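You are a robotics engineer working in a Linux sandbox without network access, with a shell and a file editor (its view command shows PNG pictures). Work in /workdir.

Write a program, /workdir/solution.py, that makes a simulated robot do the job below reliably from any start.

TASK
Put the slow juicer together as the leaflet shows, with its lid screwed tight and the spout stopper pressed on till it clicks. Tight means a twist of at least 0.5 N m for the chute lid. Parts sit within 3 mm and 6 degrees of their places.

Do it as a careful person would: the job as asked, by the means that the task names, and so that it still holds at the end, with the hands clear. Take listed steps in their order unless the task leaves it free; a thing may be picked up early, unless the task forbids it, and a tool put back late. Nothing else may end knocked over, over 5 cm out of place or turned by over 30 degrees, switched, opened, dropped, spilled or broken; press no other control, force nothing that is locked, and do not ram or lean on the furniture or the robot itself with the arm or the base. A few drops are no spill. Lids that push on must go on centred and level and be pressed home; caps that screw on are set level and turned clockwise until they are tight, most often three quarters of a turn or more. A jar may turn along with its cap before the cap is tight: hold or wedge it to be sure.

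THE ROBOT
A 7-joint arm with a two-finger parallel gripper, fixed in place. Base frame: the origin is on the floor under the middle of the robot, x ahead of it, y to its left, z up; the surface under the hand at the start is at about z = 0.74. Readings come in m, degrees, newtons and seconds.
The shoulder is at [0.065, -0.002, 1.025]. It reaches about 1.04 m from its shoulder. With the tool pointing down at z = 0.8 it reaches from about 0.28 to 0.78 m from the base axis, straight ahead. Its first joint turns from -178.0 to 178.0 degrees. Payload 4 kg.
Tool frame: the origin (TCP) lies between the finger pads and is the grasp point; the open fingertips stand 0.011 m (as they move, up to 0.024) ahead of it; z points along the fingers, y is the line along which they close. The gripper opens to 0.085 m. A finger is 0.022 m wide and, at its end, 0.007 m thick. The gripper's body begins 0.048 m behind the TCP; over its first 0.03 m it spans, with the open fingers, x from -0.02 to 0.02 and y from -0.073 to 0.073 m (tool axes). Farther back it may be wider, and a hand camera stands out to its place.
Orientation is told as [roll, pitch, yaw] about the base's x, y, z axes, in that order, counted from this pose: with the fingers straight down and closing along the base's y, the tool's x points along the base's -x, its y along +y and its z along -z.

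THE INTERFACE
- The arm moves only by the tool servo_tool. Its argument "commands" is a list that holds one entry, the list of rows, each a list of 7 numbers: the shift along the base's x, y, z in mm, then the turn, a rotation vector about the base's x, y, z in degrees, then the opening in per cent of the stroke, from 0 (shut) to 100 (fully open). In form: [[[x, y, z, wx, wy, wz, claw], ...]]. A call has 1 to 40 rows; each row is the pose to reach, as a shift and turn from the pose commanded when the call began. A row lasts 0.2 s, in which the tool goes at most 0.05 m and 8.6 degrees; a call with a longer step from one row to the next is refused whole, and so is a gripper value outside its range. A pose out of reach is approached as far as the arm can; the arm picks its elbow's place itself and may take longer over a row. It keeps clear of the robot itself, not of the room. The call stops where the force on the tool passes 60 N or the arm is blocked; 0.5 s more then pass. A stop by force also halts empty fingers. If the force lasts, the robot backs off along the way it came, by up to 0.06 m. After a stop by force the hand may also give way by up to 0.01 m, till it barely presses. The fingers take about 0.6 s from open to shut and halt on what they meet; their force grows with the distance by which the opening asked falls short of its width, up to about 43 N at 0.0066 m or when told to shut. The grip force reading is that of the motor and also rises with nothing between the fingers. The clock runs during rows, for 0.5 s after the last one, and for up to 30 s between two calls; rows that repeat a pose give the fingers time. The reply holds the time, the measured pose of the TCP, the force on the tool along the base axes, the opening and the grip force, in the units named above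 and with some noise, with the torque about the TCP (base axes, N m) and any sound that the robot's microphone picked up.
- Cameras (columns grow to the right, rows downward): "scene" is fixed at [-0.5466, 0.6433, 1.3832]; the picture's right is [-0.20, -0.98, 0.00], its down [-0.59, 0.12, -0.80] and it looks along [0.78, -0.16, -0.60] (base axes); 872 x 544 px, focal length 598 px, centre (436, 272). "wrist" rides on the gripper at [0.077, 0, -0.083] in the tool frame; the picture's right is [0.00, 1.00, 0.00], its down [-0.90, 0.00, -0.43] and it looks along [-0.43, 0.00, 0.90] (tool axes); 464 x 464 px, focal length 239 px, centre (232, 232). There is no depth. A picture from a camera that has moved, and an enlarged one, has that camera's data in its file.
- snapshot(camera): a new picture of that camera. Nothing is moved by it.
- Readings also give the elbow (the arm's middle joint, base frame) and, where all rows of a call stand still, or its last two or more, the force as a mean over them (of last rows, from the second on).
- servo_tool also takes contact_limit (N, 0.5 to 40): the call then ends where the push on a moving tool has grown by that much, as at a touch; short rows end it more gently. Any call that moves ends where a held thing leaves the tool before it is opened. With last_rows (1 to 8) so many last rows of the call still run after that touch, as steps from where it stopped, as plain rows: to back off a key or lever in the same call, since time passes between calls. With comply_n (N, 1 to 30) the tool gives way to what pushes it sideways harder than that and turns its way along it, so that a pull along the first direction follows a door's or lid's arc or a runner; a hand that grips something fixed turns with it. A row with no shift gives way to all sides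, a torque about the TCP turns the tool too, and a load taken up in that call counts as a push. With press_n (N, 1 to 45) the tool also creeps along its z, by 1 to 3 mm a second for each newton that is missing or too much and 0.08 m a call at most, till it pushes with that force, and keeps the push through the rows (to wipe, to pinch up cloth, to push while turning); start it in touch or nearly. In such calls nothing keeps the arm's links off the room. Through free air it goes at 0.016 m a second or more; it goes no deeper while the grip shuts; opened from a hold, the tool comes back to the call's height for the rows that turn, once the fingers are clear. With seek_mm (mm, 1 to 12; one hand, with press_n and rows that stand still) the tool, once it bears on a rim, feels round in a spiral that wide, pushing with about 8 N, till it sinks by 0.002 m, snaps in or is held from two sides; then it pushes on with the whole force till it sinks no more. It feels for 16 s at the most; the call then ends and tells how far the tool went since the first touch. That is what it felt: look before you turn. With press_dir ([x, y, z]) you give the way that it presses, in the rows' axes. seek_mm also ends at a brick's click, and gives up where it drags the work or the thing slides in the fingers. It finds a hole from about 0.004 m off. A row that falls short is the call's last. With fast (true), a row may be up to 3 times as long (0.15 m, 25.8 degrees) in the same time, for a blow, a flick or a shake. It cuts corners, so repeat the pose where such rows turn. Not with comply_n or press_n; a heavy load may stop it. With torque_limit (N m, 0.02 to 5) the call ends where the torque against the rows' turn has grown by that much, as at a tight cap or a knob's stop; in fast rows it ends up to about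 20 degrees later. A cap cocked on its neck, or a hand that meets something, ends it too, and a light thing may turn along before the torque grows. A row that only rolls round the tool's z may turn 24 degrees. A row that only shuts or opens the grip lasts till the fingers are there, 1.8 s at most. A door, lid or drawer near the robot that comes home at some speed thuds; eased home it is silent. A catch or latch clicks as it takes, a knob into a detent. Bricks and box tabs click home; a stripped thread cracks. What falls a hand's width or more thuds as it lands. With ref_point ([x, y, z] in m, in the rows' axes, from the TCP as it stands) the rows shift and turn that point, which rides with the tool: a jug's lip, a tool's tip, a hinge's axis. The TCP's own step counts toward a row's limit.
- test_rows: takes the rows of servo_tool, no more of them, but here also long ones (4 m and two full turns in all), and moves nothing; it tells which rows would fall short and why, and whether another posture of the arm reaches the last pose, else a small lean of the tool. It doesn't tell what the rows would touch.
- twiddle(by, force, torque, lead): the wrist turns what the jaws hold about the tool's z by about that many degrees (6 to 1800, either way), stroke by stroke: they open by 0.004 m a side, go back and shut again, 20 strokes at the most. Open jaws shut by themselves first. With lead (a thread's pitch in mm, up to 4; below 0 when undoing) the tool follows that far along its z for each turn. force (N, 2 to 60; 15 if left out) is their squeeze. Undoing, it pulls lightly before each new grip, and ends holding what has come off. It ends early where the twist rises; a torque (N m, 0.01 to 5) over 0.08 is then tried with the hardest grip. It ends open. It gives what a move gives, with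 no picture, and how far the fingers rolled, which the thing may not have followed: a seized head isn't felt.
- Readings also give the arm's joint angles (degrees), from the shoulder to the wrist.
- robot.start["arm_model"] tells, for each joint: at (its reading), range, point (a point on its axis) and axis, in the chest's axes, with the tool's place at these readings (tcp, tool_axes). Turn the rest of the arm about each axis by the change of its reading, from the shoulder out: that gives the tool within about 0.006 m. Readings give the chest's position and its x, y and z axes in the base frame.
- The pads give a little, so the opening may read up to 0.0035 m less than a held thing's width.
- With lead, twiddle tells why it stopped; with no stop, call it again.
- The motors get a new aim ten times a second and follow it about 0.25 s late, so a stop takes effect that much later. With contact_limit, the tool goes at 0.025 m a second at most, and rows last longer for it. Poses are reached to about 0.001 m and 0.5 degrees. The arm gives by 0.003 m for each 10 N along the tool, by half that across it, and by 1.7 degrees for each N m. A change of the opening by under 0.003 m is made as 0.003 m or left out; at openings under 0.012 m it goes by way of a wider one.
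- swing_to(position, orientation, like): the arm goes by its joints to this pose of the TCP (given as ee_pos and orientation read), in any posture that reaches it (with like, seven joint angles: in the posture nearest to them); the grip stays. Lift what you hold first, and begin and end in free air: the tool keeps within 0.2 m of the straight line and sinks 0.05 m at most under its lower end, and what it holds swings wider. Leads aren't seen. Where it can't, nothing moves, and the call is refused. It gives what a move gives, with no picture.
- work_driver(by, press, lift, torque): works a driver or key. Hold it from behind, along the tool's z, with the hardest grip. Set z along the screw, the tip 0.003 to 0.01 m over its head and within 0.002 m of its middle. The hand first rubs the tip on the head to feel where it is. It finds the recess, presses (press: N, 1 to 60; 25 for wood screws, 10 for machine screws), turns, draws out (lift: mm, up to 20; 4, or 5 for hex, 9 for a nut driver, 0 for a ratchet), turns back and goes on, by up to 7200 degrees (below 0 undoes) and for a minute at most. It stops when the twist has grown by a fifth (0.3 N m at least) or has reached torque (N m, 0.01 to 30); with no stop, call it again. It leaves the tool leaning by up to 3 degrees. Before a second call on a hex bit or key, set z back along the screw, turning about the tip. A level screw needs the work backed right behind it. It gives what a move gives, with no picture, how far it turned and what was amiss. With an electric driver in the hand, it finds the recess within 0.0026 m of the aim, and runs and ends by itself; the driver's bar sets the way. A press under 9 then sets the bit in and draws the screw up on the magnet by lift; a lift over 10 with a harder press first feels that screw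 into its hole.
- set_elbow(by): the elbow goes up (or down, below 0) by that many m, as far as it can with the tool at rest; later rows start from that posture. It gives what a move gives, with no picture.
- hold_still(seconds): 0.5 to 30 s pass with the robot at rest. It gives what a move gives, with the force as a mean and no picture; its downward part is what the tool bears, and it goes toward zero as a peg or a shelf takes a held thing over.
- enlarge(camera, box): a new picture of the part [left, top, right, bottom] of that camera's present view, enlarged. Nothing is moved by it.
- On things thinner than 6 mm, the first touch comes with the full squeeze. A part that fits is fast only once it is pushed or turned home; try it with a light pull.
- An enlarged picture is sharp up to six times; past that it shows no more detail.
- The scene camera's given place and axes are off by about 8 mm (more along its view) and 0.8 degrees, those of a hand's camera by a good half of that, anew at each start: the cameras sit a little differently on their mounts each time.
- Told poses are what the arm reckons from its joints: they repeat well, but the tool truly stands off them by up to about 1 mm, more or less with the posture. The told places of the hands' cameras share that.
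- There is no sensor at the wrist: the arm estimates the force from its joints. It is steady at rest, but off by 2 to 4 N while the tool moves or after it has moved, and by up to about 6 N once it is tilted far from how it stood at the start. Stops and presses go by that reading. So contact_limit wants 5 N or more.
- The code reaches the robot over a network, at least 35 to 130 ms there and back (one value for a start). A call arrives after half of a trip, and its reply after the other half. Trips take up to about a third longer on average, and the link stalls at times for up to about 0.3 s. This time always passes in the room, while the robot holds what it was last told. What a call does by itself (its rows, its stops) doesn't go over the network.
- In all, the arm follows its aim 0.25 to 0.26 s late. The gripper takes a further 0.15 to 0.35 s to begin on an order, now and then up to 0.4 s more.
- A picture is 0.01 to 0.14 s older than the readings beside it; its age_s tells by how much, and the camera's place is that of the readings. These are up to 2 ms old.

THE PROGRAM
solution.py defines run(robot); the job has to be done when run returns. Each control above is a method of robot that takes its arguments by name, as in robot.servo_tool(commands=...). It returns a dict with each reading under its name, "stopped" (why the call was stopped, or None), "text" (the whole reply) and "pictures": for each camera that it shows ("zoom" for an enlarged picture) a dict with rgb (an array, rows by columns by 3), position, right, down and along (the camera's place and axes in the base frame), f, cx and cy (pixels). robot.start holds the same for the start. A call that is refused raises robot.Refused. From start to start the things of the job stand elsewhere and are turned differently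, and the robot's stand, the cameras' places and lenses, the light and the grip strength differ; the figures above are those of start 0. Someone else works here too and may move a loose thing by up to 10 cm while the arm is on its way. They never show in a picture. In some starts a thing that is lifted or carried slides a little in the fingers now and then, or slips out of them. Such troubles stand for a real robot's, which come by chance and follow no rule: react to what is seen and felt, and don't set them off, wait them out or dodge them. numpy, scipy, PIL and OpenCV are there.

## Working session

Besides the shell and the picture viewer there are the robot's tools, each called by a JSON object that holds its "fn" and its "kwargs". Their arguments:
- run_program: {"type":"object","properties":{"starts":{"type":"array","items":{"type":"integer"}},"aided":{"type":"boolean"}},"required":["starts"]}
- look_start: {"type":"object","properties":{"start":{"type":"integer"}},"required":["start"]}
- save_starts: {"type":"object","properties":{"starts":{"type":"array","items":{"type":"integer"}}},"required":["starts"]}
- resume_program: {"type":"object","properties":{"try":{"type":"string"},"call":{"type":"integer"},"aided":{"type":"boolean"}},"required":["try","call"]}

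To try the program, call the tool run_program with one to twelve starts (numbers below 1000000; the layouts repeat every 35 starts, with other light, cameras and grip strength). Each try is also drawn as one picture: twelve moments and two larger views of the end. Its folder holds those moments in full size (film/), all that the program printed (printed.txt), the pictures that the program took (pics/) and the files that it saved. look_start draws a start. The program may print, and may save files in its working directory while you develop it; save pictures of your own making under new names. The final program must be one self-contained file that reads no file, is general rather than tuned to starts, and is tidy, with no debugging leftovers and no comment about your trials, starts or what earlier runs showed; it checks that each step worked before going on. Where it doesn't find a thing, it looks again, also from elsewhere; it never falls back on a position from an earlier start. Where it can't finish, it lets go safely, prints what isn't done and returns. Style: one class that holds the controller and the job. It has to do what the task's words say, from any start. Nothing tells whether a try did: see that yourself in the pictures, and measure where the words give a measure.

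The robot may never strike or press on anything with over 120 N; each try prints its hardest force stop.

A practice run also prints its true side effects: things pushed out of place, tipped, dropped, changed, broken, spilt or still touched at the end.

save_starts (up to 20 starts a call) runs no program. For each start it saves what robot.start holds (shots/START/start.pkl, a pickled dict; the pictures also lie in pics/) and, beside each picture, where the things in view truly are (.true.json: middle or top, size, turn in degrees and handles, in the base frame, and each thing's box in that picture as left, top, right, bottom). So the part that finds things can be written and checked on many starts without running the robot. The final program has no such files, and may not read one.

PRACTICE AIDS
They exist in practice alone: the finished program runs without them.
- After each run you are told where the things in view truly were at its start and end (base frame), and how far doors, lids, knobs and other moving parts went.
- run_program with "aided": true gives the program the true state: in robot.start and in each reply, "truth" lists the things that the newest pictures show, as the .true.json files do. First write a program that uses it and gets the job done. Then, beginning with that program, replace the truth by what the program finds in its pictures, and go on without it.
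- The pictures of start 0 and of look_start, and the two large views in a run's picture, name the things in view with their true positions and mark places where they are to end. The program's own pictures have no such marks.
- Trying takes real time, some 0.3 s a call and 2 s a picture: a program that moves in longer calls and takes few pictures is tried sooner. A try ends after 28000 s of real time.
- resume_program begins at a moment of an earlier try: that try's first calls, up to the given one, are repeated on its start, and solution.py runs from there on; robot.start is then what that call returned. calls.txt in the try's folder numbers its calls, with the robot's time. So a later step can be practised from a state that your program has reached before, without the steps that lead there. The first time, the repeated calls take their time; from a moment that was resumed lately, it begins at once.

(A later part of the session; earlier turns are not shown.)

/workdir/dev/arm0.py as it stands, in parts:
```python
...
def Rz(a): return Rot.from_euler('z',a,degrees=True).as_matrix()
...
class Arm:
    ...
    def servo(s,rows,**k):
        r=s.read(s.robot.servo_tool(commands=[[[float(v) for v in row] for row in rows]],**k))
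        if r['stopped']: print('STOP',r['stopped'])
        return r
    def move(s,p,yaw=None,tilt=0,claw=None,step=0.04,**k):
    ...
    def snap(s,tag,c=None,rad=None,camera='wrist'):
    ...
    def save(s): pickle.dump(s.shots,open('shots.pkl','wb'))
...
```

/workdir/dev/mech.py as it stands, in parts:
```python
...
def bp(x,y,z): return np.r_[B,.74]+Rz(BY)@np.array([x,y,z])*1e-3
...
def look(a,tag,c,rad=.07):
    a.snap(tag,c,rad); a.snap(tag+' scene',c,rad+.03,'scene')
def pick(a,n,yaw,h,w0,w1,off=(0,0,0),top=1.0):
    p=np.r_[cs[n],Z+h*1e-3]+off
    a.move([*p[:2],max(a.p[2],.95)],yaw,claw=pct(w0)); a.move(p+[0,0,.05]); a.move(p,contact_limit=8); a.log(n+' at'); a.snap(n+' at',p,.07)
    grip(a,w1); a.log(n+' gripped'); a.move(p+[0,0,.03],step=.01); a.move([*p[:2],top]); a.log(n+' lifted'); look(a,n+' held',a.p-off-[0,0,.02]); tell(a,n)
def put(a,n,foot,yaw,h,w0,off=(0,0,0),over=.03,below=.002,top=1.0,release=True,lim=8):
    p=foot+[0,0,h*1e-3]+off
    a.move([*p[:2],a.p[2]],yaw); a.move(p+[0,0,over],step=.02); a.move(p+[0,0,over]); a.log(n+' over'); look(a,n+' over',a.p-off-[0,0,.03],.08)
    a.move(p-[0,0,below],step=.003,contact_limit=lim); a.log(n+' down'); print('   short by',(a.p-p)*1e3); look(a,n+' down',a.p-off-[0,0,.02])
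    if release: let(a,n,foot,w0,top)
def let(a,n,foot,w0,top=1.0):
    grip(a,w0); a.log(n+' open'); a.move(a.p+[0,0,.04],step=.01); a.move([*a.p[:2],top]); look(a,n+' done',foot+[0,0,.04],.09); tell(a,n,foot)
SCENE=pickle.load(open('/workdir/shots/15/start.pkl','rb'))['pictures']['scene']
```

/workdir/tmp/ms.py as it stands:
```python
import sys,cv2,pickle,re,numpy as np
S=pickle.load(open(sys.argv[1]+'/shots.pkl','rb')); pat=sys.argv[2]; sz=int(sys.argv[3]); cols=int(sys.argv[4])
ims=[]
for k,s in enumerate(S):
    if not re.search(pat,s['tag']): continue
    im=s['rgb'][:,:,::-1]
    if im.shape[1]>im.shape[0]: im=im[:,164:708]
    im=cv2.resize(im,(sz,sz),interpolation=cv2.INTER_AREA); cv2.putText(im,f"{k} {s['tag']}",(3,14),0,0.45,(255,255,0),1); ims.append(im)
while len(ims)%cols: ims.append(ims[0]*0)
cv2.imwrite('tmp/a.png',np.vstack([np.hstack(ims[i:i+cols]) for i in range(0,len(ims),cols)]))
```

{"fn": "resume_program", "kwargs": {"try": "005_start15", "call": 102, "aided": true}}

```text
start 15: the program ran to its end; ended at 148 s after 27 calls; force stops 0; side effects: juicer stopper is still touched; juicer bowl is still touched; picture: runs/006_start15/film.png
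truly, at the start (base frame, m): juicer base middle [0.446, 0.034, 0.817], turned 167.0 degrees; juice cup middle [0.436, 0.434, 0.786], turned -84.0 degrees; pulp cup middle [0.34, 0.425, 0.786], turned -84.0 degrees; foam sieve middle [0.351, 0.262, 0.756], turned -84.0 degrees; juicer bowl middle [0.547, 0.367, 0.781], turned -84.0 degrees; shaft seal middle [0.342, 0.343, 0.75], turned -84.0 degrees; wiper cage middle [0.477, -0.373, 0.773], turned -81.0 degrees; strainer basket middle [0.395, -0.245, 0.777], turned -81.0 degrees; pressing auger middle [0.335, -0.33, 0.774], turned -81.0 degrees; feed hopper middle [0.446, 0.279, 0.764], turned -84.0 degrees; fruit pusher middle [0.367, -0.412, 0.792], turned -81.0 degrees; spout stopper middle [0.399, 0.357, 0.753], turned -84.0 degrees; chute lid middle [0.531, -0.235, 0.784], turned -81.0 degrees; juicer leaflet middle [0.839, -0.003, 0.873], turned -97.0 degrees
truly, at the end (base frame, m): juicer base middle [0.446, 0.034, 0.817], turned 167.0 degrees; juice cup middle [0.55, 0.007, 0.792], turned -103.0 degrees; pulp cup middle [0.341, 0.056, 0.792], turned 62.0 degrees; foam sieve middle [0.55, 0.007, 0.831], turned -103.0 degrees; juicer bowl middle [0.462, 0.035, 0.913], turned 167.0 degrees; shaft seal middle [0.342, 0.343, 0.75], turned -84.0 degrees; wiper cage middle [0.477, -0.373, 0.773], turned -81.0 degrees; strainer basket middle [0.395, -0.245, 0.777], turned -81.0 degrees; pressing auger middle [0.335, -0.33, 0.774], turned -81.0 degrees; feed hopper middle [0.446, 0.279, 0.764], turned -84.0 degrees; fruit pusher middle [0.367, -0.412, 0.792], turned -81.0 degrees; spout stopper middle [0.54, 0.011, 0.882], turned -103.0 degrees; chute lid middle [0.531, -0.235, 0.784], turned -81.0 degrees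; juicer leaflet middle [0.839, -0.003, 0.873], turned -97.0 degrees; juicer tray middle [0.451, -0.307, 0.748], turned -81.0 degrees; juicer bowl tray middle [0.46, 0.356, 0.748], turned -84.0 degrees
0.845, 0.956] goal None
  TRUTH spout stopper [0.535, 0.012, 0.893] -103.0 1 [0.883, 0.902] goal None
d10 140.9 [0.535, 0.0119, 0.9102] [0.2, 0.6, 166.8] F [4.5, 0.3, 9.7] T [-0.13, 0.14, -0.19] w 0.0208 36.7 q [-20, 34, -33, 92, 21, 60, -33] 
  TRUTH juicer bowl [0.454, 0.037, 0.902] 167.0 11 [0.844, 0.96] goal None
  TRUTH spout stopper [0.535, 0.011, 0.891] -103.0 1 [0.882, 0.9] goal None
d11 141.8 [0.5357, 0.012, 0.9087] [0.3, 0.8, 166.8] F [4.2, -0.9, 11.3] T [-0.07, -0.01, -0.12] w 0.0208 37.0 q [-19, 34, -33, 92, 21, 59, -33] 
  TRUTH juicer bowl [0.455, 0.037, 0.904] 167.0 14 [0.842, 0.966] goal None
  TRUTH spout stopper [0.536, 0.011, 0.889] -103.0 3 [0.88, 0.899] goal None
d12 142.8 [0.536, 0.012, 0.9081] [0.3, 0.8, 166.8] F [4.5, -1.2, 12.6] T [-0.03, 0.07, -0.07] w 0.0208 36.7 q [-19, 34, -33, 92, 22, 59, -33] 
  TRUTH juicer bowl [0.456, 0.037, 0.904] 167.0 14 [0.841, 0.968] goal None
  TRUTH spout stopper [0.537, 0.011, 0.889] -103.0 4 [0.879, 0.899] goal None
d13 143.8 [0.537, 0.0116, 0.9061] [0.2, 1.0, 166.7] F [6.9, -1.1, 12.1] T [-0.18, -0.06, -0.04] w 0.0208 37.0 q [-19, 34, -33, 93, 22, 58, -33] 
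  TRUTH juicer bowl [0.458, 0.036, 0.907] 167.0 18 [0.839, 0.976] goal None
  TRUTH spout stopper [0.538, 0.011, 0.887] -103.0 9 [0.876, 0.897] goal None
d14 144.8 [0.5379, 0.0114, 0.9043] [0.2, 1.2, 166.7] F [8.2, -0.7, 12.0] T [-0.22, -0.07, -0.04] w 0.0208 36.4 q [-19, 34, -33, 93, 22, 58, -34] 
  TRUTH juicer bowl [0.46, 0.036, 0.91] 167.0 21 [0.837, 0.984] goal None
  TRUTH spout stopper [0.539, 0.011, 0.885] -103.0 12 [0.874, 0.896] goal None
d15 145.8 [0.5383, 0.0117, 0.9029] [0.2, 1.3, 166.8] F [7.6, -0.6, 13.8] T [-0.15, -0.01, -0.1] w 0.0208 36.7 q [-19, 34, -32, 93, 22, 58, -34] 
  TRUTH juicer bowl [0.462, 0.036, 0.912] 167.0 23 [0.835, 0.989] goal None
  TRUTH spout stopper [0.54, 0.011, 0.884] -103.0 15 [0.872, 0.895] goal None
d16 146.8 [0.538, 0.0108, 0.9021] [0.2, 1.4, 166.7] F [7.7, -0.5, 16.1] T [-0.27, -0.02, -0.11] w 0.0208 36.5 q [-19, 34, -32, 93, 22, 58, -34] 
  TRUTH juicer bowl [0.462, 0.035, 0.913] 167.0 24 [0.835, 0.991] goal None
  TRUTH spout stopper [0.54, 0.01, 0.883] -103.0 17 [0.871, 0.895] goal None
d17 147.7 [0.5383, 0.0117, 0.9015] [0.2, 1.4, 166.8] F [7.5, 0.0, 18.3] T [-0.36, -0.08, -0.01] w 0.0208 37.2 q [-19, 34, -32, 93, 22, 57, -34] {'heard': 'snap'}
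  TRUTH juicer bowl [0.462, 0.035, 0.913] 167.0 25 [0.835, 0.992] goal None
  TRUTH spout stopper [0.54, 0.011, 0.882] -103.0 22 [0.87, 0.894] goal None
```

```bash
cd /workdir; d=$(ls -d runs/* | tail -1); echo $d; cut -c1-110 $d/printed.txt; python tmp/ms.py $d . 450 4
```

```text
runs/006_start15
s 130.0 [0.5318, 0.0127, 0.927] [0.4, 0.2, 166.9] F [-0.6, 2.0, 0.9] T [-0.36, 0.21, 0.03] w 0.0208 36.6 q [-2
d0 131.1 [0.5317, 0.0126, 0.9246] [0.4, 0.2, 166.9] F [-0.2, -0.4, 1.9] T [0.0, 0.22, -0.09] w 0.0208 36.7 q [
  TRUTH juicer bowl [0.448, 0.039, 0.893] 167.0 0 [0.855, 0.93] goal None
  TRUTH spout stopper [0.532, 0.012, 0.905] -103.0 1 [0.896, 0.915] goal None
d1 132.0 [0.5319, 0.0124, 0.9229] [0.4, 0.2, 166.9] F [0.5, 0.8, 1.7] T [-0.28, 0.25, -0.14] w 0.0208 37.2 q [
  TRUTH juicer bowl [0.448, 0.039, 0.893] 167.0 0 [0.855, 0.93] goal None
  TRUTH spout stopper [0.532, 0.012, 0.904] -103.0 1 [0.894, 0.913] goal None
d2 133.0 [0.5318, 0.0125, 0.9224] [0.4, 0.2, 166.9] F [-0.3, 1.3, 3.8] T [-0.39, 0.26, -0.14] w 0.0208 36.3 q 
  TRUTH juicer bowl [0.448, 0.039, 0.893] 167.0 0 [0.855, 0.93] goal None
  TRUTH spout stopper [0.532, 0.012, 0.903] -103.0 1 [0.894, 0.912] goal None
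d3 134.0 [0.5317, 0.0128, 0.9194] [0.4, 0.2, 166.9] F [-0.7, 0.6, 0.8] T [-0.28, 0.06, -0.19] w 0.0208 37.0 q 
  TRUTH juicer bowl [0.449, 0.039, 0.893] 167.0 0 [0.855, 0.93] goal None
  TRUTH spout stopper [0.532, 0.012, 0.9] -103.0 1 [0.891, 0.909] goal None
d4 135.0 [0.5321, 0.0127, 0.9184] [0.4, 0.2, 166.9] F [-0.6, 0.3, 3.6] T [-0.24, 0.13, -0.21] w 0.0208 36.9 q 
  TRUTH juicer bowl [0.449, 0.039, 0.893] 167.0 0 [0.855, 0.93] goal None
  TRUTH spout stopper [0.532, 0.012, 0.899] -103.0 1 [0.89, 0.908] goal None
d5 135.9 [0.5324, 0.0129, 0.9173] [0.3, 0.4, 166.9] F [0.5, 0.4, 5.5] T [-0.26, 0.12, -0.24] w 0.0208 37.2 q [
  TRUTH juicer bowl [0.45, 0.038, 0.894] 167.0 2 [0.853, 0.934] goal None
  TRUTH spout stopper [0.533, 0.012, 0.898] -103.0 1 [0.889, 0.907] goal None
d6 137.0 [0.5334, 0.0125, 0.9164] [0.3, 0.5, 166.8] F [1.7, 0.3, 7.2] T [-0.26, 0.15, -0.21] w 0.0208 36.6 q [
  TRUTH juicer bowl [0.451, 0.038, 0.895] 167.0 3 [0.852, 0.938] goal None
  TRUTH spout stopper [0.534, 0.012, 0.897] -103.0 1 [0.888, 0.906] goal None
d7 137.9 [0.534, 0.0122, 0.9156] [0.3, 0.6, 166.8] F [2.0, -0.2, 7.9] T [-0.19, -0.03, -0.3] w 0.0208 36.4 q [
  TRUTH juicer bowl [0.452, 0.038, 0.896] 167.0 4 [0.851, 0.942] goal None
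  TRUTH spout stopper [0.534, 0.012, 0.896] -103.0 1 [0.887, 0.905] goal None
d8 138.9 [0.534, 0.0122, 0.913] [0.4, 0.5, 166.8] F [3.2, -0.6, 7.6] T [-0.12, 0.19, -0.3] w 0.0208 37.2 q [-2
  TRUTH juicer bowl [0.452, 0.039, 0.899] 166.0 8 [0.847, 0.952] goal None
  TRUTH spout stopper [0.534, 0.012, 0.894] -103.0 1 [0.885, 0.903] goal None
d9 139.9 [0.5344, 0.0119, 0.9119] [0.3, 0.6, 166.8] F [5.0, -0.4, 9.1] T [-0.13, 0.29, -0.23] w 0.0208 36.7 q 
  TRUTH juicer bowl [0.453, 0.038, 0.9] 167.0 10 [0.845, 0.956] goal None
  TRUTH spout stopper [0.535, 0.012, 0.893] -103.0 1 [0.883, 0.902] goal None
d10 140.9 [0.535, 0.0119, 0.9102] [0.2, 0.6, 166.8] F [4.5, 0.3, 9.7] T [-0.13, 0.14, -0.19] w 0.0208 36.7 q [
  TRUTH juicer bowl [0.454, 0.037, 0.902] 167.0 11 [0.844, 0.96] goal None
  TRUTH spout stopper [0.535, 0.011, 0.891] -103.0 1 [0.882, 0.9] goal None
d11 141.8 [0.5357, 0.012, 0.9087] [0.3, 0.8, 166.8] F [4.2, -0.9, 11.3] T [-0.07, -0.01, -0.12] w 0.0208 37.0 
  TRUTH juicer bowl [0.455, 0.037, 0.904] 167.0 14 [0.842, 0.966] goal None
  TRUTH spout stopper [0.536, 0.011, 0.889] -103.0 3 [0.88, 0.899] goal None
d12 142.8 [0.536, 0.012, 0.9081] [0.3, 0.8, 166.8] F [4.5, -1.2, 12.6] T [-0.03, 0.07, -0.07] w 0.0208 36.7 q 
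  TRUTH juicer bowl [0.456, 0.037, 0.904] 167.0 14 [0.841, 0.968] goal None
  TRUTH spout stopper [0.537, 0.011, 0.889] -103.0 4 [0.879, 0.899] goal None
d13 143.8 [0.537, 0.0116, 0.9061] [0.2, 1.0, 166.7] F [6.9, -1.1, 12.1] T [-0.18, -0.06, -0.04] w 0.0208 37.0 
  TRUTH juicer bowl [0.458, 0.036, 0.907] 167.0 18 [0.839, 0.976] goal None
  TRUTH spout stopper [0.538, 0.011, 0.887] -103.0 9 [0.876, 0.897] goal None
d14 144.8 [0.5379, 0.0114, 0.9043] [0.2, 1.2, 166.7] F [8.2, -0.7, 12.0] T [-0.22, -0.07, -0.04] w 0.0208 36.4
  TRUTH juicer bowl [0.46, 0.036, 0.91] 167.0 21 [0.837, 0.984] goal None
  TRUTH spout stopper [0.539, 0.011, 0.885] -103.0 12 [0.874, 0.896] goal None
d15 145.8 [0.5383, 0.0117, 0.9029] [0.2, 1.3, 166.8] F [7.6, -0.6, 13.8] T [-0.15, -0.01, -0.1] w 0.0208 36.7 
  TRUTH juicer bowl [0.462, 0.036, 0.912] 167.0 23 [0.835, 0.989] goal None
  TRUTH spout stopper [0.54, 0.011, 0.884] -103.0 15 [0.872, 0.895] goal None
d16 146.8 [0.538, 0.0108, 0.9021] [0.2, 1.4, 166.7] F [7.7, -0.5, 16.1] T [-0.27, -0.02, -0.11] w 0.0208 36.5 
  TRUTH juicer bowl [0.462, 0.035, 0.913] 167.0 24 [0.835, 0.991] goal None
  TRUTH spout stopper [0.54, 0.01, 0.883] -103.0 17 [0.871, 0.895] goal None
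d17 147.7 [0.5383, 0.0117, 0.9015] [0.2, 1.4, 166.8] F [7.5, 0.0, 18.3] T [-0.36, -0.08, -0.01] w 0.0208 37.2 
  TRUTH juicer bowl [0.462, 0.035, 0.913] 167.0 25 [0.835, 0.992] goal None
  TRUTH spout stopper [0.54, 0.011, 0.882] -103.0 22 [0.87, 0.894] goal None
```

View /workdir/tmp/a.png

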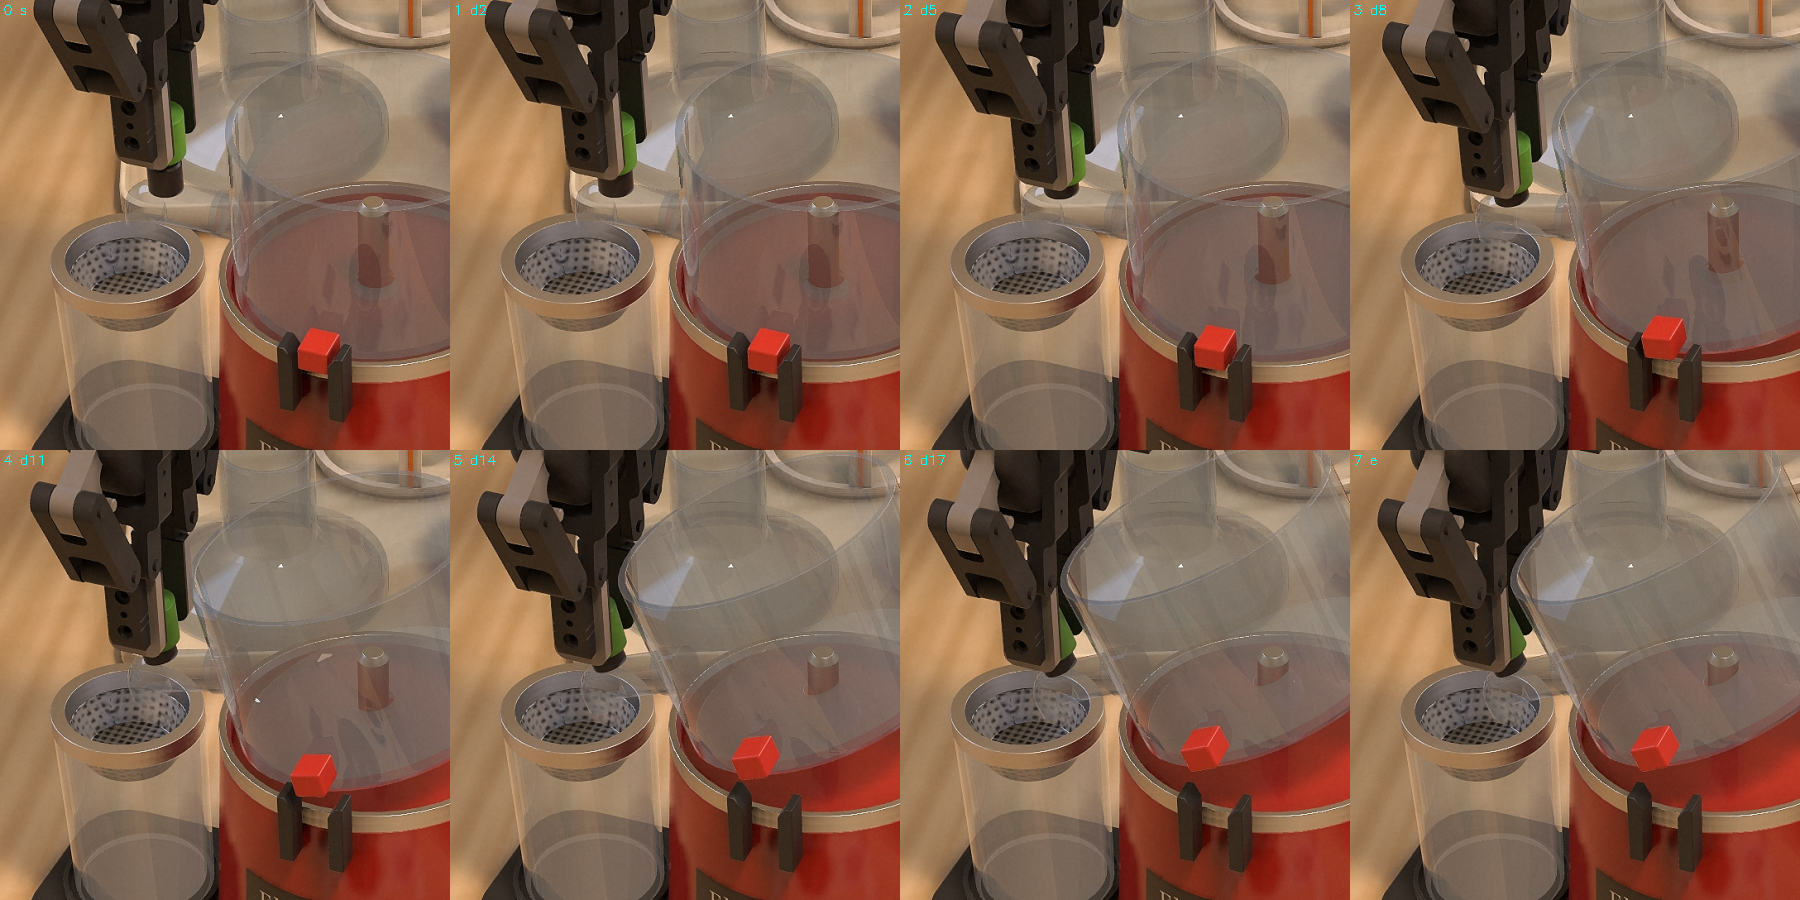

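```bash
cd /workdir && cat >> dev/mech.py <<'EOF'
def brief(a,tag,*names):
    r=a.last; Q=Rz(-BY)
    print(tag,(Q@(a.p-np.r_[B,.74])*1e3).round(1),r['orientation'],'F',(Q@a.F).round(1),'T',r['ft_torque'],'w',r['grip_width'],r['grasp_force'],r.get('heard',''),*[f"| {n.split()[-1]} {(Q@(np.array(a.truth[n]['centre'])-np.r_[B,.74])*1e3).round(0)} y{a.truth[n]['yaw']} t{a.truth[n]['tilt']}" for n in names])
EOF
cat > solution.py <<'EOF'
import sys; sys.path.insert(0,'/workdir/dev')
from mech import *
def run(robot):
    a=Arm(robot); a.scene=SCENE; a.claw=0
    N=('juicer bowl','spout stopper','juicer base')
    try:
        p=bp(-88,0,115+25+29)
        a.move(p+[0,0,.009],step=.004); brief(a,'s',*N); a.snap('s',bp(-50,0,140),.09,'scene')
        for i in range(18):
            d=Rz(BY)@[1.5,0,-1.5]
            r=a.servo([[*d/2,0,0,0,0],[*d,0,0,0,0]]); brief(a,'d%d'%i,*N)
            if 'heard' in r or a.F[2]>45: break
        a.snap('e',bp(-50,0,140),.09,'scene')
    finally: a.save()
EOF
```

```text
(no output)
```

{"fn": "resume_program", "kwargs": {"try": "005_start15", "call": 102, "aided": true}}

```text
start 15: the program ran to its end; ended at 138 s after 10 calls; force stops 0; side effects: juicer stopper is still touched; picture: runs/007_start15/film.png
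truly, at the start (base frame, m): juicer base middle [0.446, 0.034, 0.817], turned 167.0 degrees; juice cup middle [0.436, 0.434, 0.786], turned -84.0 degrees; pulp cup middle [0.34, 0.425, 0.786], turned -84.0 degrees; foam sieve middle [0.351, 0.262, 0.756], turned -84.0 degrees; juicer bowl middle [0.547, 0.367, 0.781], turned -84.0 degrees; shaft seal middle [0.342, 0.343, 0.75], turned -84.0 degrees; wiper cage middle [0.477, -0.373, 0.773], turned -81.0 degrees; strainer basket middle [0.395, -0.245, 0.777], turned -81.0 degrees; pressing auger middle [0.335, -0.33, 0.774], turned -81.0 degrees; feed hopper middle [0.446, 0.279, 0.764], turned -84.0 degrees; fruit pusher middle [0.367, -0.412, 0.792], turned -81.0 degrees; spout stopper middle [0.399, 0.357, 0.753], turned -84.0 degrees; chute lid middle [0.531, -0.235, 0.784], turned -81.0 degrees; juicer leaflet middle [0.839, -0.003, 0.873], turned -97.0 degrees
truly, at the end (base frame, m): juicer base middle [0.446, 0.034, 0.817], turned 167.0 degrees; juice cup middle [0.55, 0.007, 0.792], turned -103.0 degrees; pulp cup middle [0.341, 0.056, 0.792], turned 62.0 degrees; foam sieve middle [0.55, 0.007, 0.831], turned -103.0 degrees; juicer bowl middle [0.447, 0.039, 0.893], turned 166.0 degrees; shaft seal middle [0.342, 0.343, 0.75], turned -84.0 degrees; wiper cage middle [0.477, -0.373, 0.773], turned -81.0 degrees; strainer basket middle [0.395, -0.245, 0.777], turned -81.0 degrees; pressing auger middle [0.335, -0.33, 0.774], turned -81.0 degrees; feed hopper middle [0.446, 0.279, 0.764], turned -84.0 degrees; fruit pusher middle [0.367, -0.412, 0.792], turned -81.0 degrees; spout stopper middle [0.53, 0.012, 0.898], turned -103.0 degrees; chute lid middle [0.531, -0.235, 0.784], turned -81.0 degrees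; juicer leaflet middle [0.839, -0.003, 0.873], turned -97.0 degrees; juicer tray middle [0.451, -0.307, 0.748], turned -81.0 degrees; juicer bowl tray middle [0.46, 0.356, 0.748], turned -84.0 degrees
s [-88.   -1.1 178.5] [0.4, 0.2, 166.9] F [ 0.5 -0.6  1.3] T [-0.16, 0.11, 0.09] w 0.0208 36.6  | bowl [ -1.  -7. 153.] y167.0 t0 | stopper [-89.  -0. 159.] y-103.0 t1 | base [ 0. -2. 77.] y167.0 t0
d0 [-87.6  -1.  178.3] [0.3, 0.3, 166.9] F [ 0.8 -0.3  4.4] T [-0.11, 0.0, -0.01] w 0.0208 36.7  | bowl [ -1.  -7. 153.] y167.0 t0 | stopper [-88.  -0. 159.] y-103.0 t1 | base [ 0. -2. 77.] y167.0 t0
d1 [-86.7  -0.3 178.4] [0.4, 0.3, 166.8] F [-1.6 -1.6  6.9] T [-0.25, 0.23, -0.04] w 0.0208 36.5  | bowl [ -1.  -7. 153.] y167.0 t0 | stopper [-87.   0. 159.] y-103.0 t1 | base [ 0. -2. 77.] y167.0 t0
d2 [-86.3  -0.5 178.1] [0.4, 0.4, 166.8] F [-2.4 -0.9  8.3] T [-0.25, 0.12, -0.12] w 0.0208 37.1  | bowl [ -1.  -7. 153.] y166.0 t0 | stopper [-87.   0. 159.] y-103.0 t1 | base [ 0. -2. 77.] y167.0 t0
d3 [-86.2  -0.4 177.9] [0.4, 0.8, 166.8] F [-4.9 -1.4 10.4] T [-0.31, 0.1, -0.12] w 0.0208 37.1  | bowl [ -1.  -7. 153.] y166.0 t1 | stopper [-87.   0. 159.] y-103.0 t1 | base [ 0. -2. 77.] y167.0 t0
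d4 [-86.1  -0.4 177.9] [0.3, 0.9, 166.8] F [-6.7 -1.8 12.1] T [-0.27, 0.11, -0.12] w 0.0208 37.1  | bowl [ -1.  -7. 153.] y166.0 t1 | stopper [-87.   0. 158.] y-103.0 t1 | base [ 0. -2. 77.] y167.0 t0
d5 [-85.8  -0.5 177.8] [0.3, 1.3, 166.7] F [-10.   -1.2  13.3] T [-0.31, 0.17, -0.13] w 0.0208 36.8  | bowl [ -1.  -7. 153.] y166.0 t1 | stopper [-87.   0. 158.] y-103.0 t2 | base [ 0. -2. 77.] y167.0 t0
d6 [-86.2  -0.2 177. ] [0.3, 1.4, 166.7] F [-10.8  -0.3  13.8] T [-0.25, 0.12, -0.17] w 0.0208 36.7 snap | bowl [  0.  -7. 153.] y166.0 t0 | stopper [-87.   0. 158.] y-103.0 t2 | base [ 0. -2. 77.] y167.0 t0
```

```bash
cd /workdir && tail -3 runs/007_start15/calls.txt; cat > solution.py <<'EOF'
import sys; sys.path.insert(0,'/workdir/dev')
from mech import *
def run(robot):
    a=Arm(robot); a.scene=SCENE; a.claw=0
    N=('juicer bowl','spout stopper','juicer base')
    try:
        d=Rz(BY)@[-9,0,7]
        r=a.servo([[*d/2,0,0,0,0],[*d,0,0,0,0]]); brief(a,'back',*N)
        let(a,'spout stopper',bp(-88,0,149),40)
        pick(a,'shaft seal',-84-90,26,45,0); put(a,'shaft seal',bp(0,0,119),BY,26,36,over=.045,top=1.02)
        pick(a,'wiper cage',-81-135,58+14-7,60,85.3,top=1.03); put(a,'wiper cage',bp(0,0,119),BY,65,66,over=.08,top=1.03)
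        pick(a,'strainer basket',-81-135,66+16-10,52,85.3,top=1.03); put(a,'strainer basket',bp(0,0,119),BY,72,55,over=.06,top=1.03)
        pick(a,'pressing auger',-81-135,50+24,35,0,top=1.03); put(a,'pressing auger',bp(0,0,125),BY,74,30,over=.04,top=1.05)
        pick(a,'chute lid',-81-135,50+21,70,0,top=1.05); put(a,'chute lid',bp(0,0,115+65),BY,71,70,over=.025,top=1.05,release=False)
    finally: a.save()
EOF
```

```text
110 136.5 s servo_tool
111 137.4 s servo_tool
112 137.5 s enlarge
```

{"fn": "resume_program", "kwargs": {"try": "007_start15", "call": 111, "aided": true}}

```text
start 15: the program ran to its end; ended at 270 s after 111 calls; force stops 0; side effects: juicer lid is still touched; picture: runs/008_start15/film.png
truly, at the start (base frame, m): juicer base middle [0.446, 0.034, 0.817], turned 167.0 degrees; juice cup middle [0.436, 0.434, 0.786], turned -84.0 degrees; pulp cup middle [0.34, 0.425, 0.786], turned -84.0 degrees; foam sieve middle [0.351, 0.262, 0.756], turned -84.0 degrees; juicer bowl middle [0.547, 0.367, 0.781], turned -84.0 degrees; shaft seal middle [0.342, 0.343, 0.75], turned -84.0 degrees; wiper cage middle [0.477, -0.373, 0.773], turned -81.0 degrees; strainer basket middle [0.395, -0.245, 0.777], turned -81.0 degrees; pressing auger middle [0.335, -0.33, 0.774], turned -81.0 degrees; feed hopper middle [0.446, 0.279, 0.764], turned -84.0 degrees; fruit pusher middle [0.367, -0.412, 0.792], turned -81.0 degrees; spout stopper middle [0.399, 0.357, 0.753], turned -84.0 degrees; chute lid middle [0.531, -0.235, 0.784], turned -81.0 degrees; juicer leaflet middle [0.839, -0.003, 0.873], turned -97.0 degrees
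truly, at the end (base frame, m): juicer base middle [0.446, 0.034, 0.817], turned 167.0 degrees; juice cup middle [0.55, 0.007, 0.792], turned -103.0 degrees; pulp cup middle [0.341, 0.056, 0.792], turned 62.0 degrees; foam sieve middle [0.55, 0.007, 0.831], turned -103.0 degrees; juicer bowl middle [0.448, 0.038, 0.893], turned 166.0 degrees; shaft seal middle [0.446, 0.032, 0.894], turned -103.0 degrees; wiper cage middle [0.477, -0.373, 0.773], turned -81.0 degrees; strainer basket middle [0.388, -0.237, 0.777], turned -80.0 degrees; pressing auger middle [0.446, 0.032, 0.93], turned -58.0 degrees; feed hopper middle [0.446, 0.279, 0.764], turned -84.0 degrees; fruit pusher middle [0.367, -0.412, 0.792], turned -81.0 degrees; spout stopper middle [0.531, 0.011, 0.898], turned -103.0 degrees; chute lid middle [0.446, 0.032, 0.965], turned -58.0 degrees; juicer bowl tray middle [0.46, 0.356, 0.748], turned -84.0 degrees; juicer tray middle [0.451, -0.307, 0.748], turned -81.0 degrees; juicer leaflet middle [0.839, -0.003, 0.873], turned -97.0 degrees
.13] w 0.018 36.9 q [-57, 35, -10, 107, 9, 39, 6] {'mean force': [1.11, 0.2, 2.79]}
pressing auger lifted 238.2 [0.3357, -0.3312, 1.0292] [0.3, -0.2, 143.8] F [0.4, 0.8, -1.4] T [-0.16, 0.26, -0.13] w 0.018 36.7 q [-60, 19, -13, 88, 5, 74, 10] 
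  TRUTH pressing auger [0.335, -0.332, 0.985] -81.0 1 [0.955, 1.016] goal None
pressing auger over 243.5 [0.4457, 0.0328, 0.9785] [0.3, 0.1, 167.0] F [1.1, 1.0, 0.2] T [-0.35, 0.45, 0.03] w 0.018 37.1 q [-20, 18, -32, 102, 11, 64, -29] 
STOP stopped in row 4: the force on the tool changed by as much as was asked; the commanded pose now lies on the row's line, as far along as the tool got
pressing auger down 245.1 [0.4452, 0.0327, 0.9742] [0.3, 0.2, 166.9] F [-0.6, 2.6, -1.3] T [-0.46, 0.22, -0.04] w 0.018 37.2 q [-20, 18, -32, 102, 11, 63, -29] {'stopped in row 4': "the force on the tool changed by as much as was asked; the commanded pose now lies on the row's line, as far along as the tool got"}
   short by [-0.4502  0.5975 35.2   ]
pressing auger open 246.4 [0.4452, 0.0328, 0.9743] [0.3, 0.2, 166.9] F [0.3, 2.3, 0.1] T [-0.44, 0.34, -0.09] w 0.03 0.1 q [-20, 18, -32, 102, 11, 63, -29] {'mean force': [0.1, 2.34, -0.29]}
  TRUTH pressing auger [0.446, 0.032, 0.93] -58.0 0 [0.9, 0.96] goal [0.4457 0.0321 0.865 ]
chute lid at 256.9 [0.5308, -0.2354, 0.8151] [0.0, 0.2, 144.0] F [-1.0, 1.1, 2.6] T [-0.09, 0.09, -0.07] w 0.07 0.0 q [-36, 45, -16, 87, 15, 50, -21] 
chute lid gripped 259.0 [0.5307, -0.2353, 0.8149] [0.0, 0.2, 144.0] F [-0.7, 0.8, 2.4] T [-0.08, 0.1, -0.06] w 0.0472 36.8 q [-36, 45, -16, 87, 15, 50, -21] {'mean force': [-0.82, 0.96, 2.52]}
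chute lid lifted 262.7 [0.5305, -0.2354, 1.0509] [0.0, -0.2, 144.0] F [0.5, 1.1, -0.3] T [-0.18, 0.22, -0.26] w 0.0472 36.8 q [-37, 32, -19, 64, 10, 86, -16] 
  TRUTH chute lid [0.53, -0.235, 1.02] -81.0 0 [0.979, 1.06] goal None
chute lid over 266.9 [0.4463, 0.0316, 1.016] [0.1, 0.3, 166.3] F [-0.3, 0.9, -0.2] T [-0.15, 0.22, -0.01] w 0.0472 36.8 q [-19, 15, -30, 97, 8, 70, -27] 
STOP stopped in row 10: the force on the tool changed by as much as was asked; the commanded pose now lies on the row's line, as far along as the tool got
chute lid down 269.6 [0.4458, 0.0324, 0.9957] [0.0, 0.2, 166.4] F [-0.8, 0.3, 2.0] T [0.07, -0.05, 0.05] w 0.0472 36.8 q [-20, 16, -32, 100, 10, 66, -28] {'stopped in row 10': "the force on the tool changed by as much as was asked; the commanded pose now lies on the row's line, as far along as the tool got"}
   short by [0.1498 0.2975 4.7   ]
```

```bash
cd /workdir; d=$(ls -d runs/* | tail -1); echo $d; sed 's/ q \[[^]]*\]//; s/{.mean force.*//' $d/printed.txt | cut -c1-150 | head -42; python tmp/ms.py $d '(seal|cage|basket|auger|lid) (held|down|done$)' 360 5
```

```text
runs/008_start15
back [-87.   -0.5 176.8] [0.3, 0.0, 166.8] F [0.4 0.4 4.1] T [0.05, 0.26, -0.16] w 0.0208 36.6  | bowl [ -1.  -7. 153.] y166.0 t1 | stopper [-88.  -0.
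spout stopper open 139.7 [0.5301, 0.0125, 0.9147] [0.3, 0.0, 166.8] F [0.0, 0.4, 2.2] T [-0.03, 0.23, -0.14] w 0.0396 0.1 
  TRUTH spout stopper [0.531, 0.012, 0.898] -103.0 0 [0.889, 0.907] goal [0.5313 0.0119 0.889 ]
shaft seal at 149.0 [0.3425, 0.343, 0.77] [0.0, 0.0, -173.9] F [0.4, 0.8, 2.2] T [-0.09, 0.19, 0.19] w 0.0448 0.1 
shaft seal gripped 150.7 [0.3425, 0.343, 0.77] [0.0, 0.0, -173.9] F [0.3, 0.7, 2.3] T [-0.07, 0.2, 0.16] w 0.03 36.4 
shaft seal lifted 154.5 [0.3429, 0.3424, 0.9987] [-0.1, 0.2, -173.9] F [-0.7, 1.1, -0.2] T [-0.18, 0.1, -0.08] w 0.03 36.6 
  TRUTH shaft seal [0.343, 0.343, 0.979] -84.0 0 [0.972, 0.985] goal None
shaft seal over 160.6 [0.4452, 0.0322, 0.9296] [-0.2, 0.0, 166.7] F [-0.1, 0.5, 0.2] T [-0.12, 0.24, -0.1] w 0.03 37.0 
STOP stopped in row 7: the force on the tool changed by as much as was asked; the commanded pose now lies on the row's line, as far along as the tool 
shaft seal down 162.8 [0.4459, 0.0324, 0.9153] [-0.2, -0.1, 166.7] F [0.2, 1.0, 1.0] T [-0.19, 0.18, 0.05] w 0.03 37.5 {'stopped in row 7': "the force
   short by [ 0.2498  0.2975 30.3   ]
shaft seal open 164.3 [0.445, 0.0322, 0.9164] [-0.2, -0.1, 166.7] F [0.4, 0.0, 0.8] T [-0.02, 0.3, -0.11] w 0.036 0.0 
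  TRUTH shaft seal [0.446, 0.032, 0.895] -103.0 0 [0.889, 0.901] goal [0.4457 0.0321 0.859 ]
wiper cage at 175.6 [0.4774, -0.3735, 0.8084] [0.2, 0.1, 144.2] F [0.9, 0.6, 1.4] T [-0.07, 0.18, -0.22] w 0.06 0.0 
wiper cage gripped 177.0 [0.4774, -0.3736, 0.8088] [0.2, 0.1, 144.2] F [-0.1, 0.5, 1.3] T [-0.1, 0.03, -0.21] w 0.086 0.1 
wiper cage lifted 180.7 [0.4772, -0.3736, 1.0295] [-0.2, -0.2, 144.2] F [-1.0, 1.1, 1.6] T [-0.17, 0.16, -0.23] w 0.0853 0.0 
  TRUTH wiper cage [0.477, -0.373, 0.773] -81.0 0 [0.744, 0.802] goal None
wiper cage over 186.0 [0.4456, 0.0319, 1.0036] [0.2, -0.1, 166.6] F [0.3, 1.2, 0.8] T [-0.29, 0.1, -0.01] w 0.0853 0.1 
STOP stopped in row 27: the force on the tool changed by as much as was asked; the commanded pose now lies on the row's line, as far along as the tool
wiper cage down 192.0 [0.4461, 0.032, 0.9351] [-0.2, 0.2, 166.6] F [-0.3, 2.0, 1.9] T [-0.47, 0.21, -0.1] w 0.0853 0.1 {'stopped in row 27': "the forc
   short by [ 0.4498 -0.1025 11.1   ]
wiper cage open 193.7 [0.446, 0.032, 0.935] [-0.2, 0.2, 166.6] F [0.9, 0.2, 2.4] T [-0.08, 0.2, 0.0] w 0.0664 0.0 
  TRUTH wiper cage [0.477, -0.373, 0.773] -81.0 0 [0.744, 0.802] goal [0.4457 0.0321 0.859 ]
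strainer basket at 204.9 [0.3955, -0.2447, 0.816] [0.0, -0.1, 143.9] F [0.7, 1.1, 2.2] T [-0.1, 0.28, 0.01] w 0.0524 0.1 
strainer basket gripped 206.5 [0.3961, -0.2448, 0.8179] [0.1, 0.1, 143.9] F [-0.3, 0.5, 3.5] T [0.0, 0.2, -0.13] w 0.0872 0.8 
strainer basket lifted 210.0 [0.3959, -0.2451, 1.0297] [0.1, -0.1, 143.9] F [1.6, 1.0, 0.3] T [-0.14, 0.21, -0.02] w 0.0853 0.0 
  TRUTH strainer basket [0.388, -0.237, 0.777] -80.0 0 [0.744, 0.81] goal None
strainer basket over 215.7 [0.4458, 0.033, 0.9913] [-0.1, 0.0, 166.8] F [-0.6, 1.4, 1.3] T [-0.18, -0.12, -0.23] w 0.0853 0.0 
STOP stopped in row 21: the force on the tool changed by as much as was asked; the commanded pose now lies on the row's line, as far along as the tool
strainer basket down 220.8 [0.4459, 0.0327, 0.9349] [0.1, 0.2, 166.8] F [-0.1, 0.2, 1.0] T [-0.06, 0.09, 0.09] w 0.0853 0.3 {'stopped in row 21': "the
   short by [0.2498 0.5975 3.9   ]
strainer basket open 222.2 [0.4457, 0.0319, 0.9344] [0.3, -0.2, 166.8] F [1.6, 0.6, 0.7] T [-0.09, 0.58, 0.11] w 0.0552 0.0 
  TRUTH strainer basket [0.388, -0.237, 0.777] -80.0 0 [0.744, 0.81] goal [0.4457 0.0321 0.859 ]
pressing auger at 233.1 [0.3355, -0.3302, 0.8176] [-0.1, -0.1, 143.9] F [1.2, 0.2, 2.8] T [0.03, 0.29, -0.1] w 0.0352 0.1 
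pressing auger gripped 234.7 [0.3355, -0.3303, 0.8177] [-0.1, 0.0, 143.9] F [1.1, 0.2, 2.9] T [0.01, 0.26, -0.13] w 0.018 36.9 
pressing auger lifted 238.2 [0.3357, -0.3312, 1.0292] [0.3, -0.2, 143.8] F [0.4, 0.8, -1.4] T [-0.16, 0.26, -0.13] w 0.018 36.7 
  TRUTH pressing auger [0.335, -0.332, 0.985] -81.0 1 [0.955, 1.016] goal None
pressing auger over 243.5 [0.4457, 0.0328, 0.9785] [0.3, 0.1, 167.0] F [1.1, 1.0, 0.2] T [-0.35, 0.45, 0.03] w 0.018 37.1 
STOP stopped in row 4: the force on the tool changed by as much as was asked; the commanded pose now lies on the row's line, as far along as the tool 
pressing auger down 245.1 [0.4452, 0.0327, 0.9742] [0.3, 0.2, 166.9] F [-0.6, 2.6, -1.3] T [-0.46, 0.22, -0.04] w 0.018 37.2 {'stopped in row 4': "the
   short by [-0.4502  0.5975 35.2   ]
pressing auger open 246.4 [0.4452, 0.0328, 0.9743] [0.3, 0.2, 166.9] F [0.3, 2.3, 0.1] T [-0.44, 0.34, -0.09] w 0.03 0.1 
```

View /workdir/tmp/a.png

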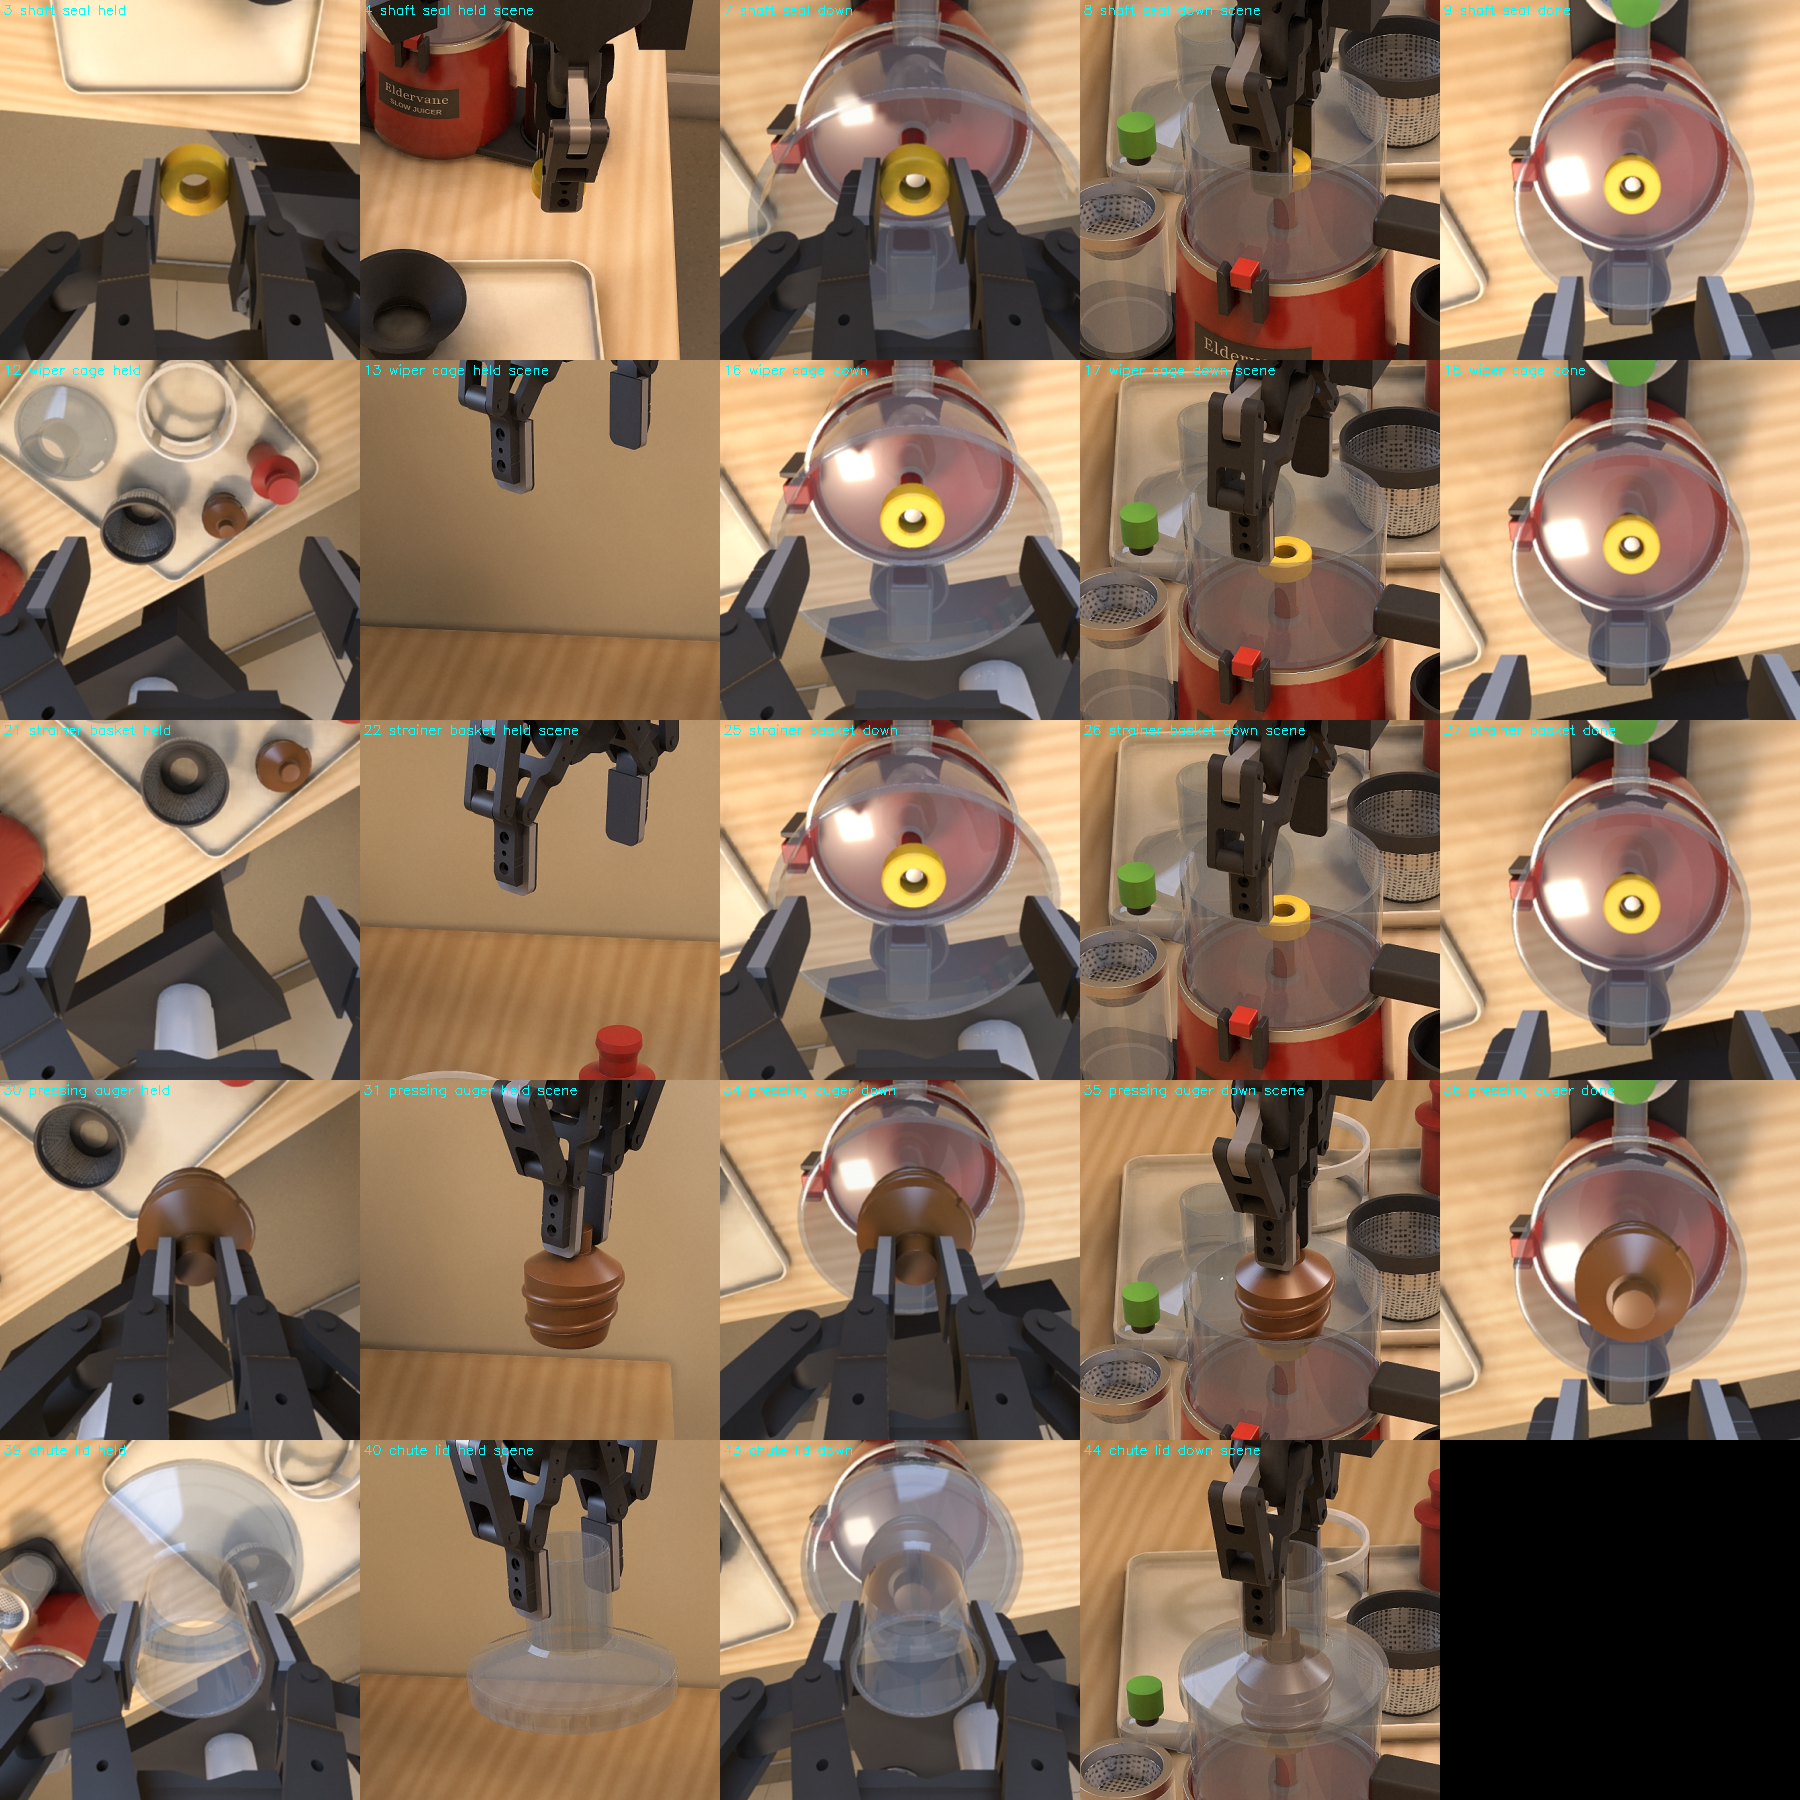

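```bash
cd /workdir && grep -n "162.8" runs/008_start15/calls.txt; cat >> dev/mech.py <<'EOF'
def push(a,names,n=20,dz=-3,fmax=40):
    for i in range(n):
        r=a.servo([[0,0,dz/2,0,0,0,a.claw],[0,0,dz,0,0,0,a.claw]]); brief(a,'d%d'%i,*names)
        if a.F[2]>fmax: break
EOF
cat > solution.py <<'EOF'
import sys; sys.path.insert(0,'/workdir/dev')
from mech import *
def run(robot):
    a=Arm(robot); a.scene=SCENE; a.claw=0
    try:
        look(a,'s',bp(0,0,150),.08)
        push(a,['shaft seal','juicer bowl'],n=22)
        look(a,'e',bp(0,0,150),.08)
        let(a,'shaft seal',bp(0,0,119),35,top=1.03)
        y=-81-135
        pick(a,'wiper cage',y,58+24-7,22,0,Rz(y)@[0,.0485,0],top=1.03); put(a,'wiper cage',bp(0,0,119+20),BY,75,14,Rz(BY)@[0,.0485,0],over=.06,top=1.03,below=.004)
        pick(a,'strainer basket',y,66+24-10,22,0,Rz(y)@[0,.0435,0],top=1.03); put(a,'strainer basket',bp(0,0,119+15),BY,80,12,Rz(BY)@[0,.0435,0],over=.06,top=1.03,below=.01)
        pick(a,'pressing auger',y,50+24,35,0,top=1.03); put(a,'pressing auger',bp(0,0,125),BY,74,30,over=.04,top=1.05,release=False)
        push(a,['pressing auger','shaft seal'],n=12,fmax=30)
    finally: a.save()
EOF
```

```text
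132:132 162.8 s servo_tool
133:133 162.8 s enlarge
```

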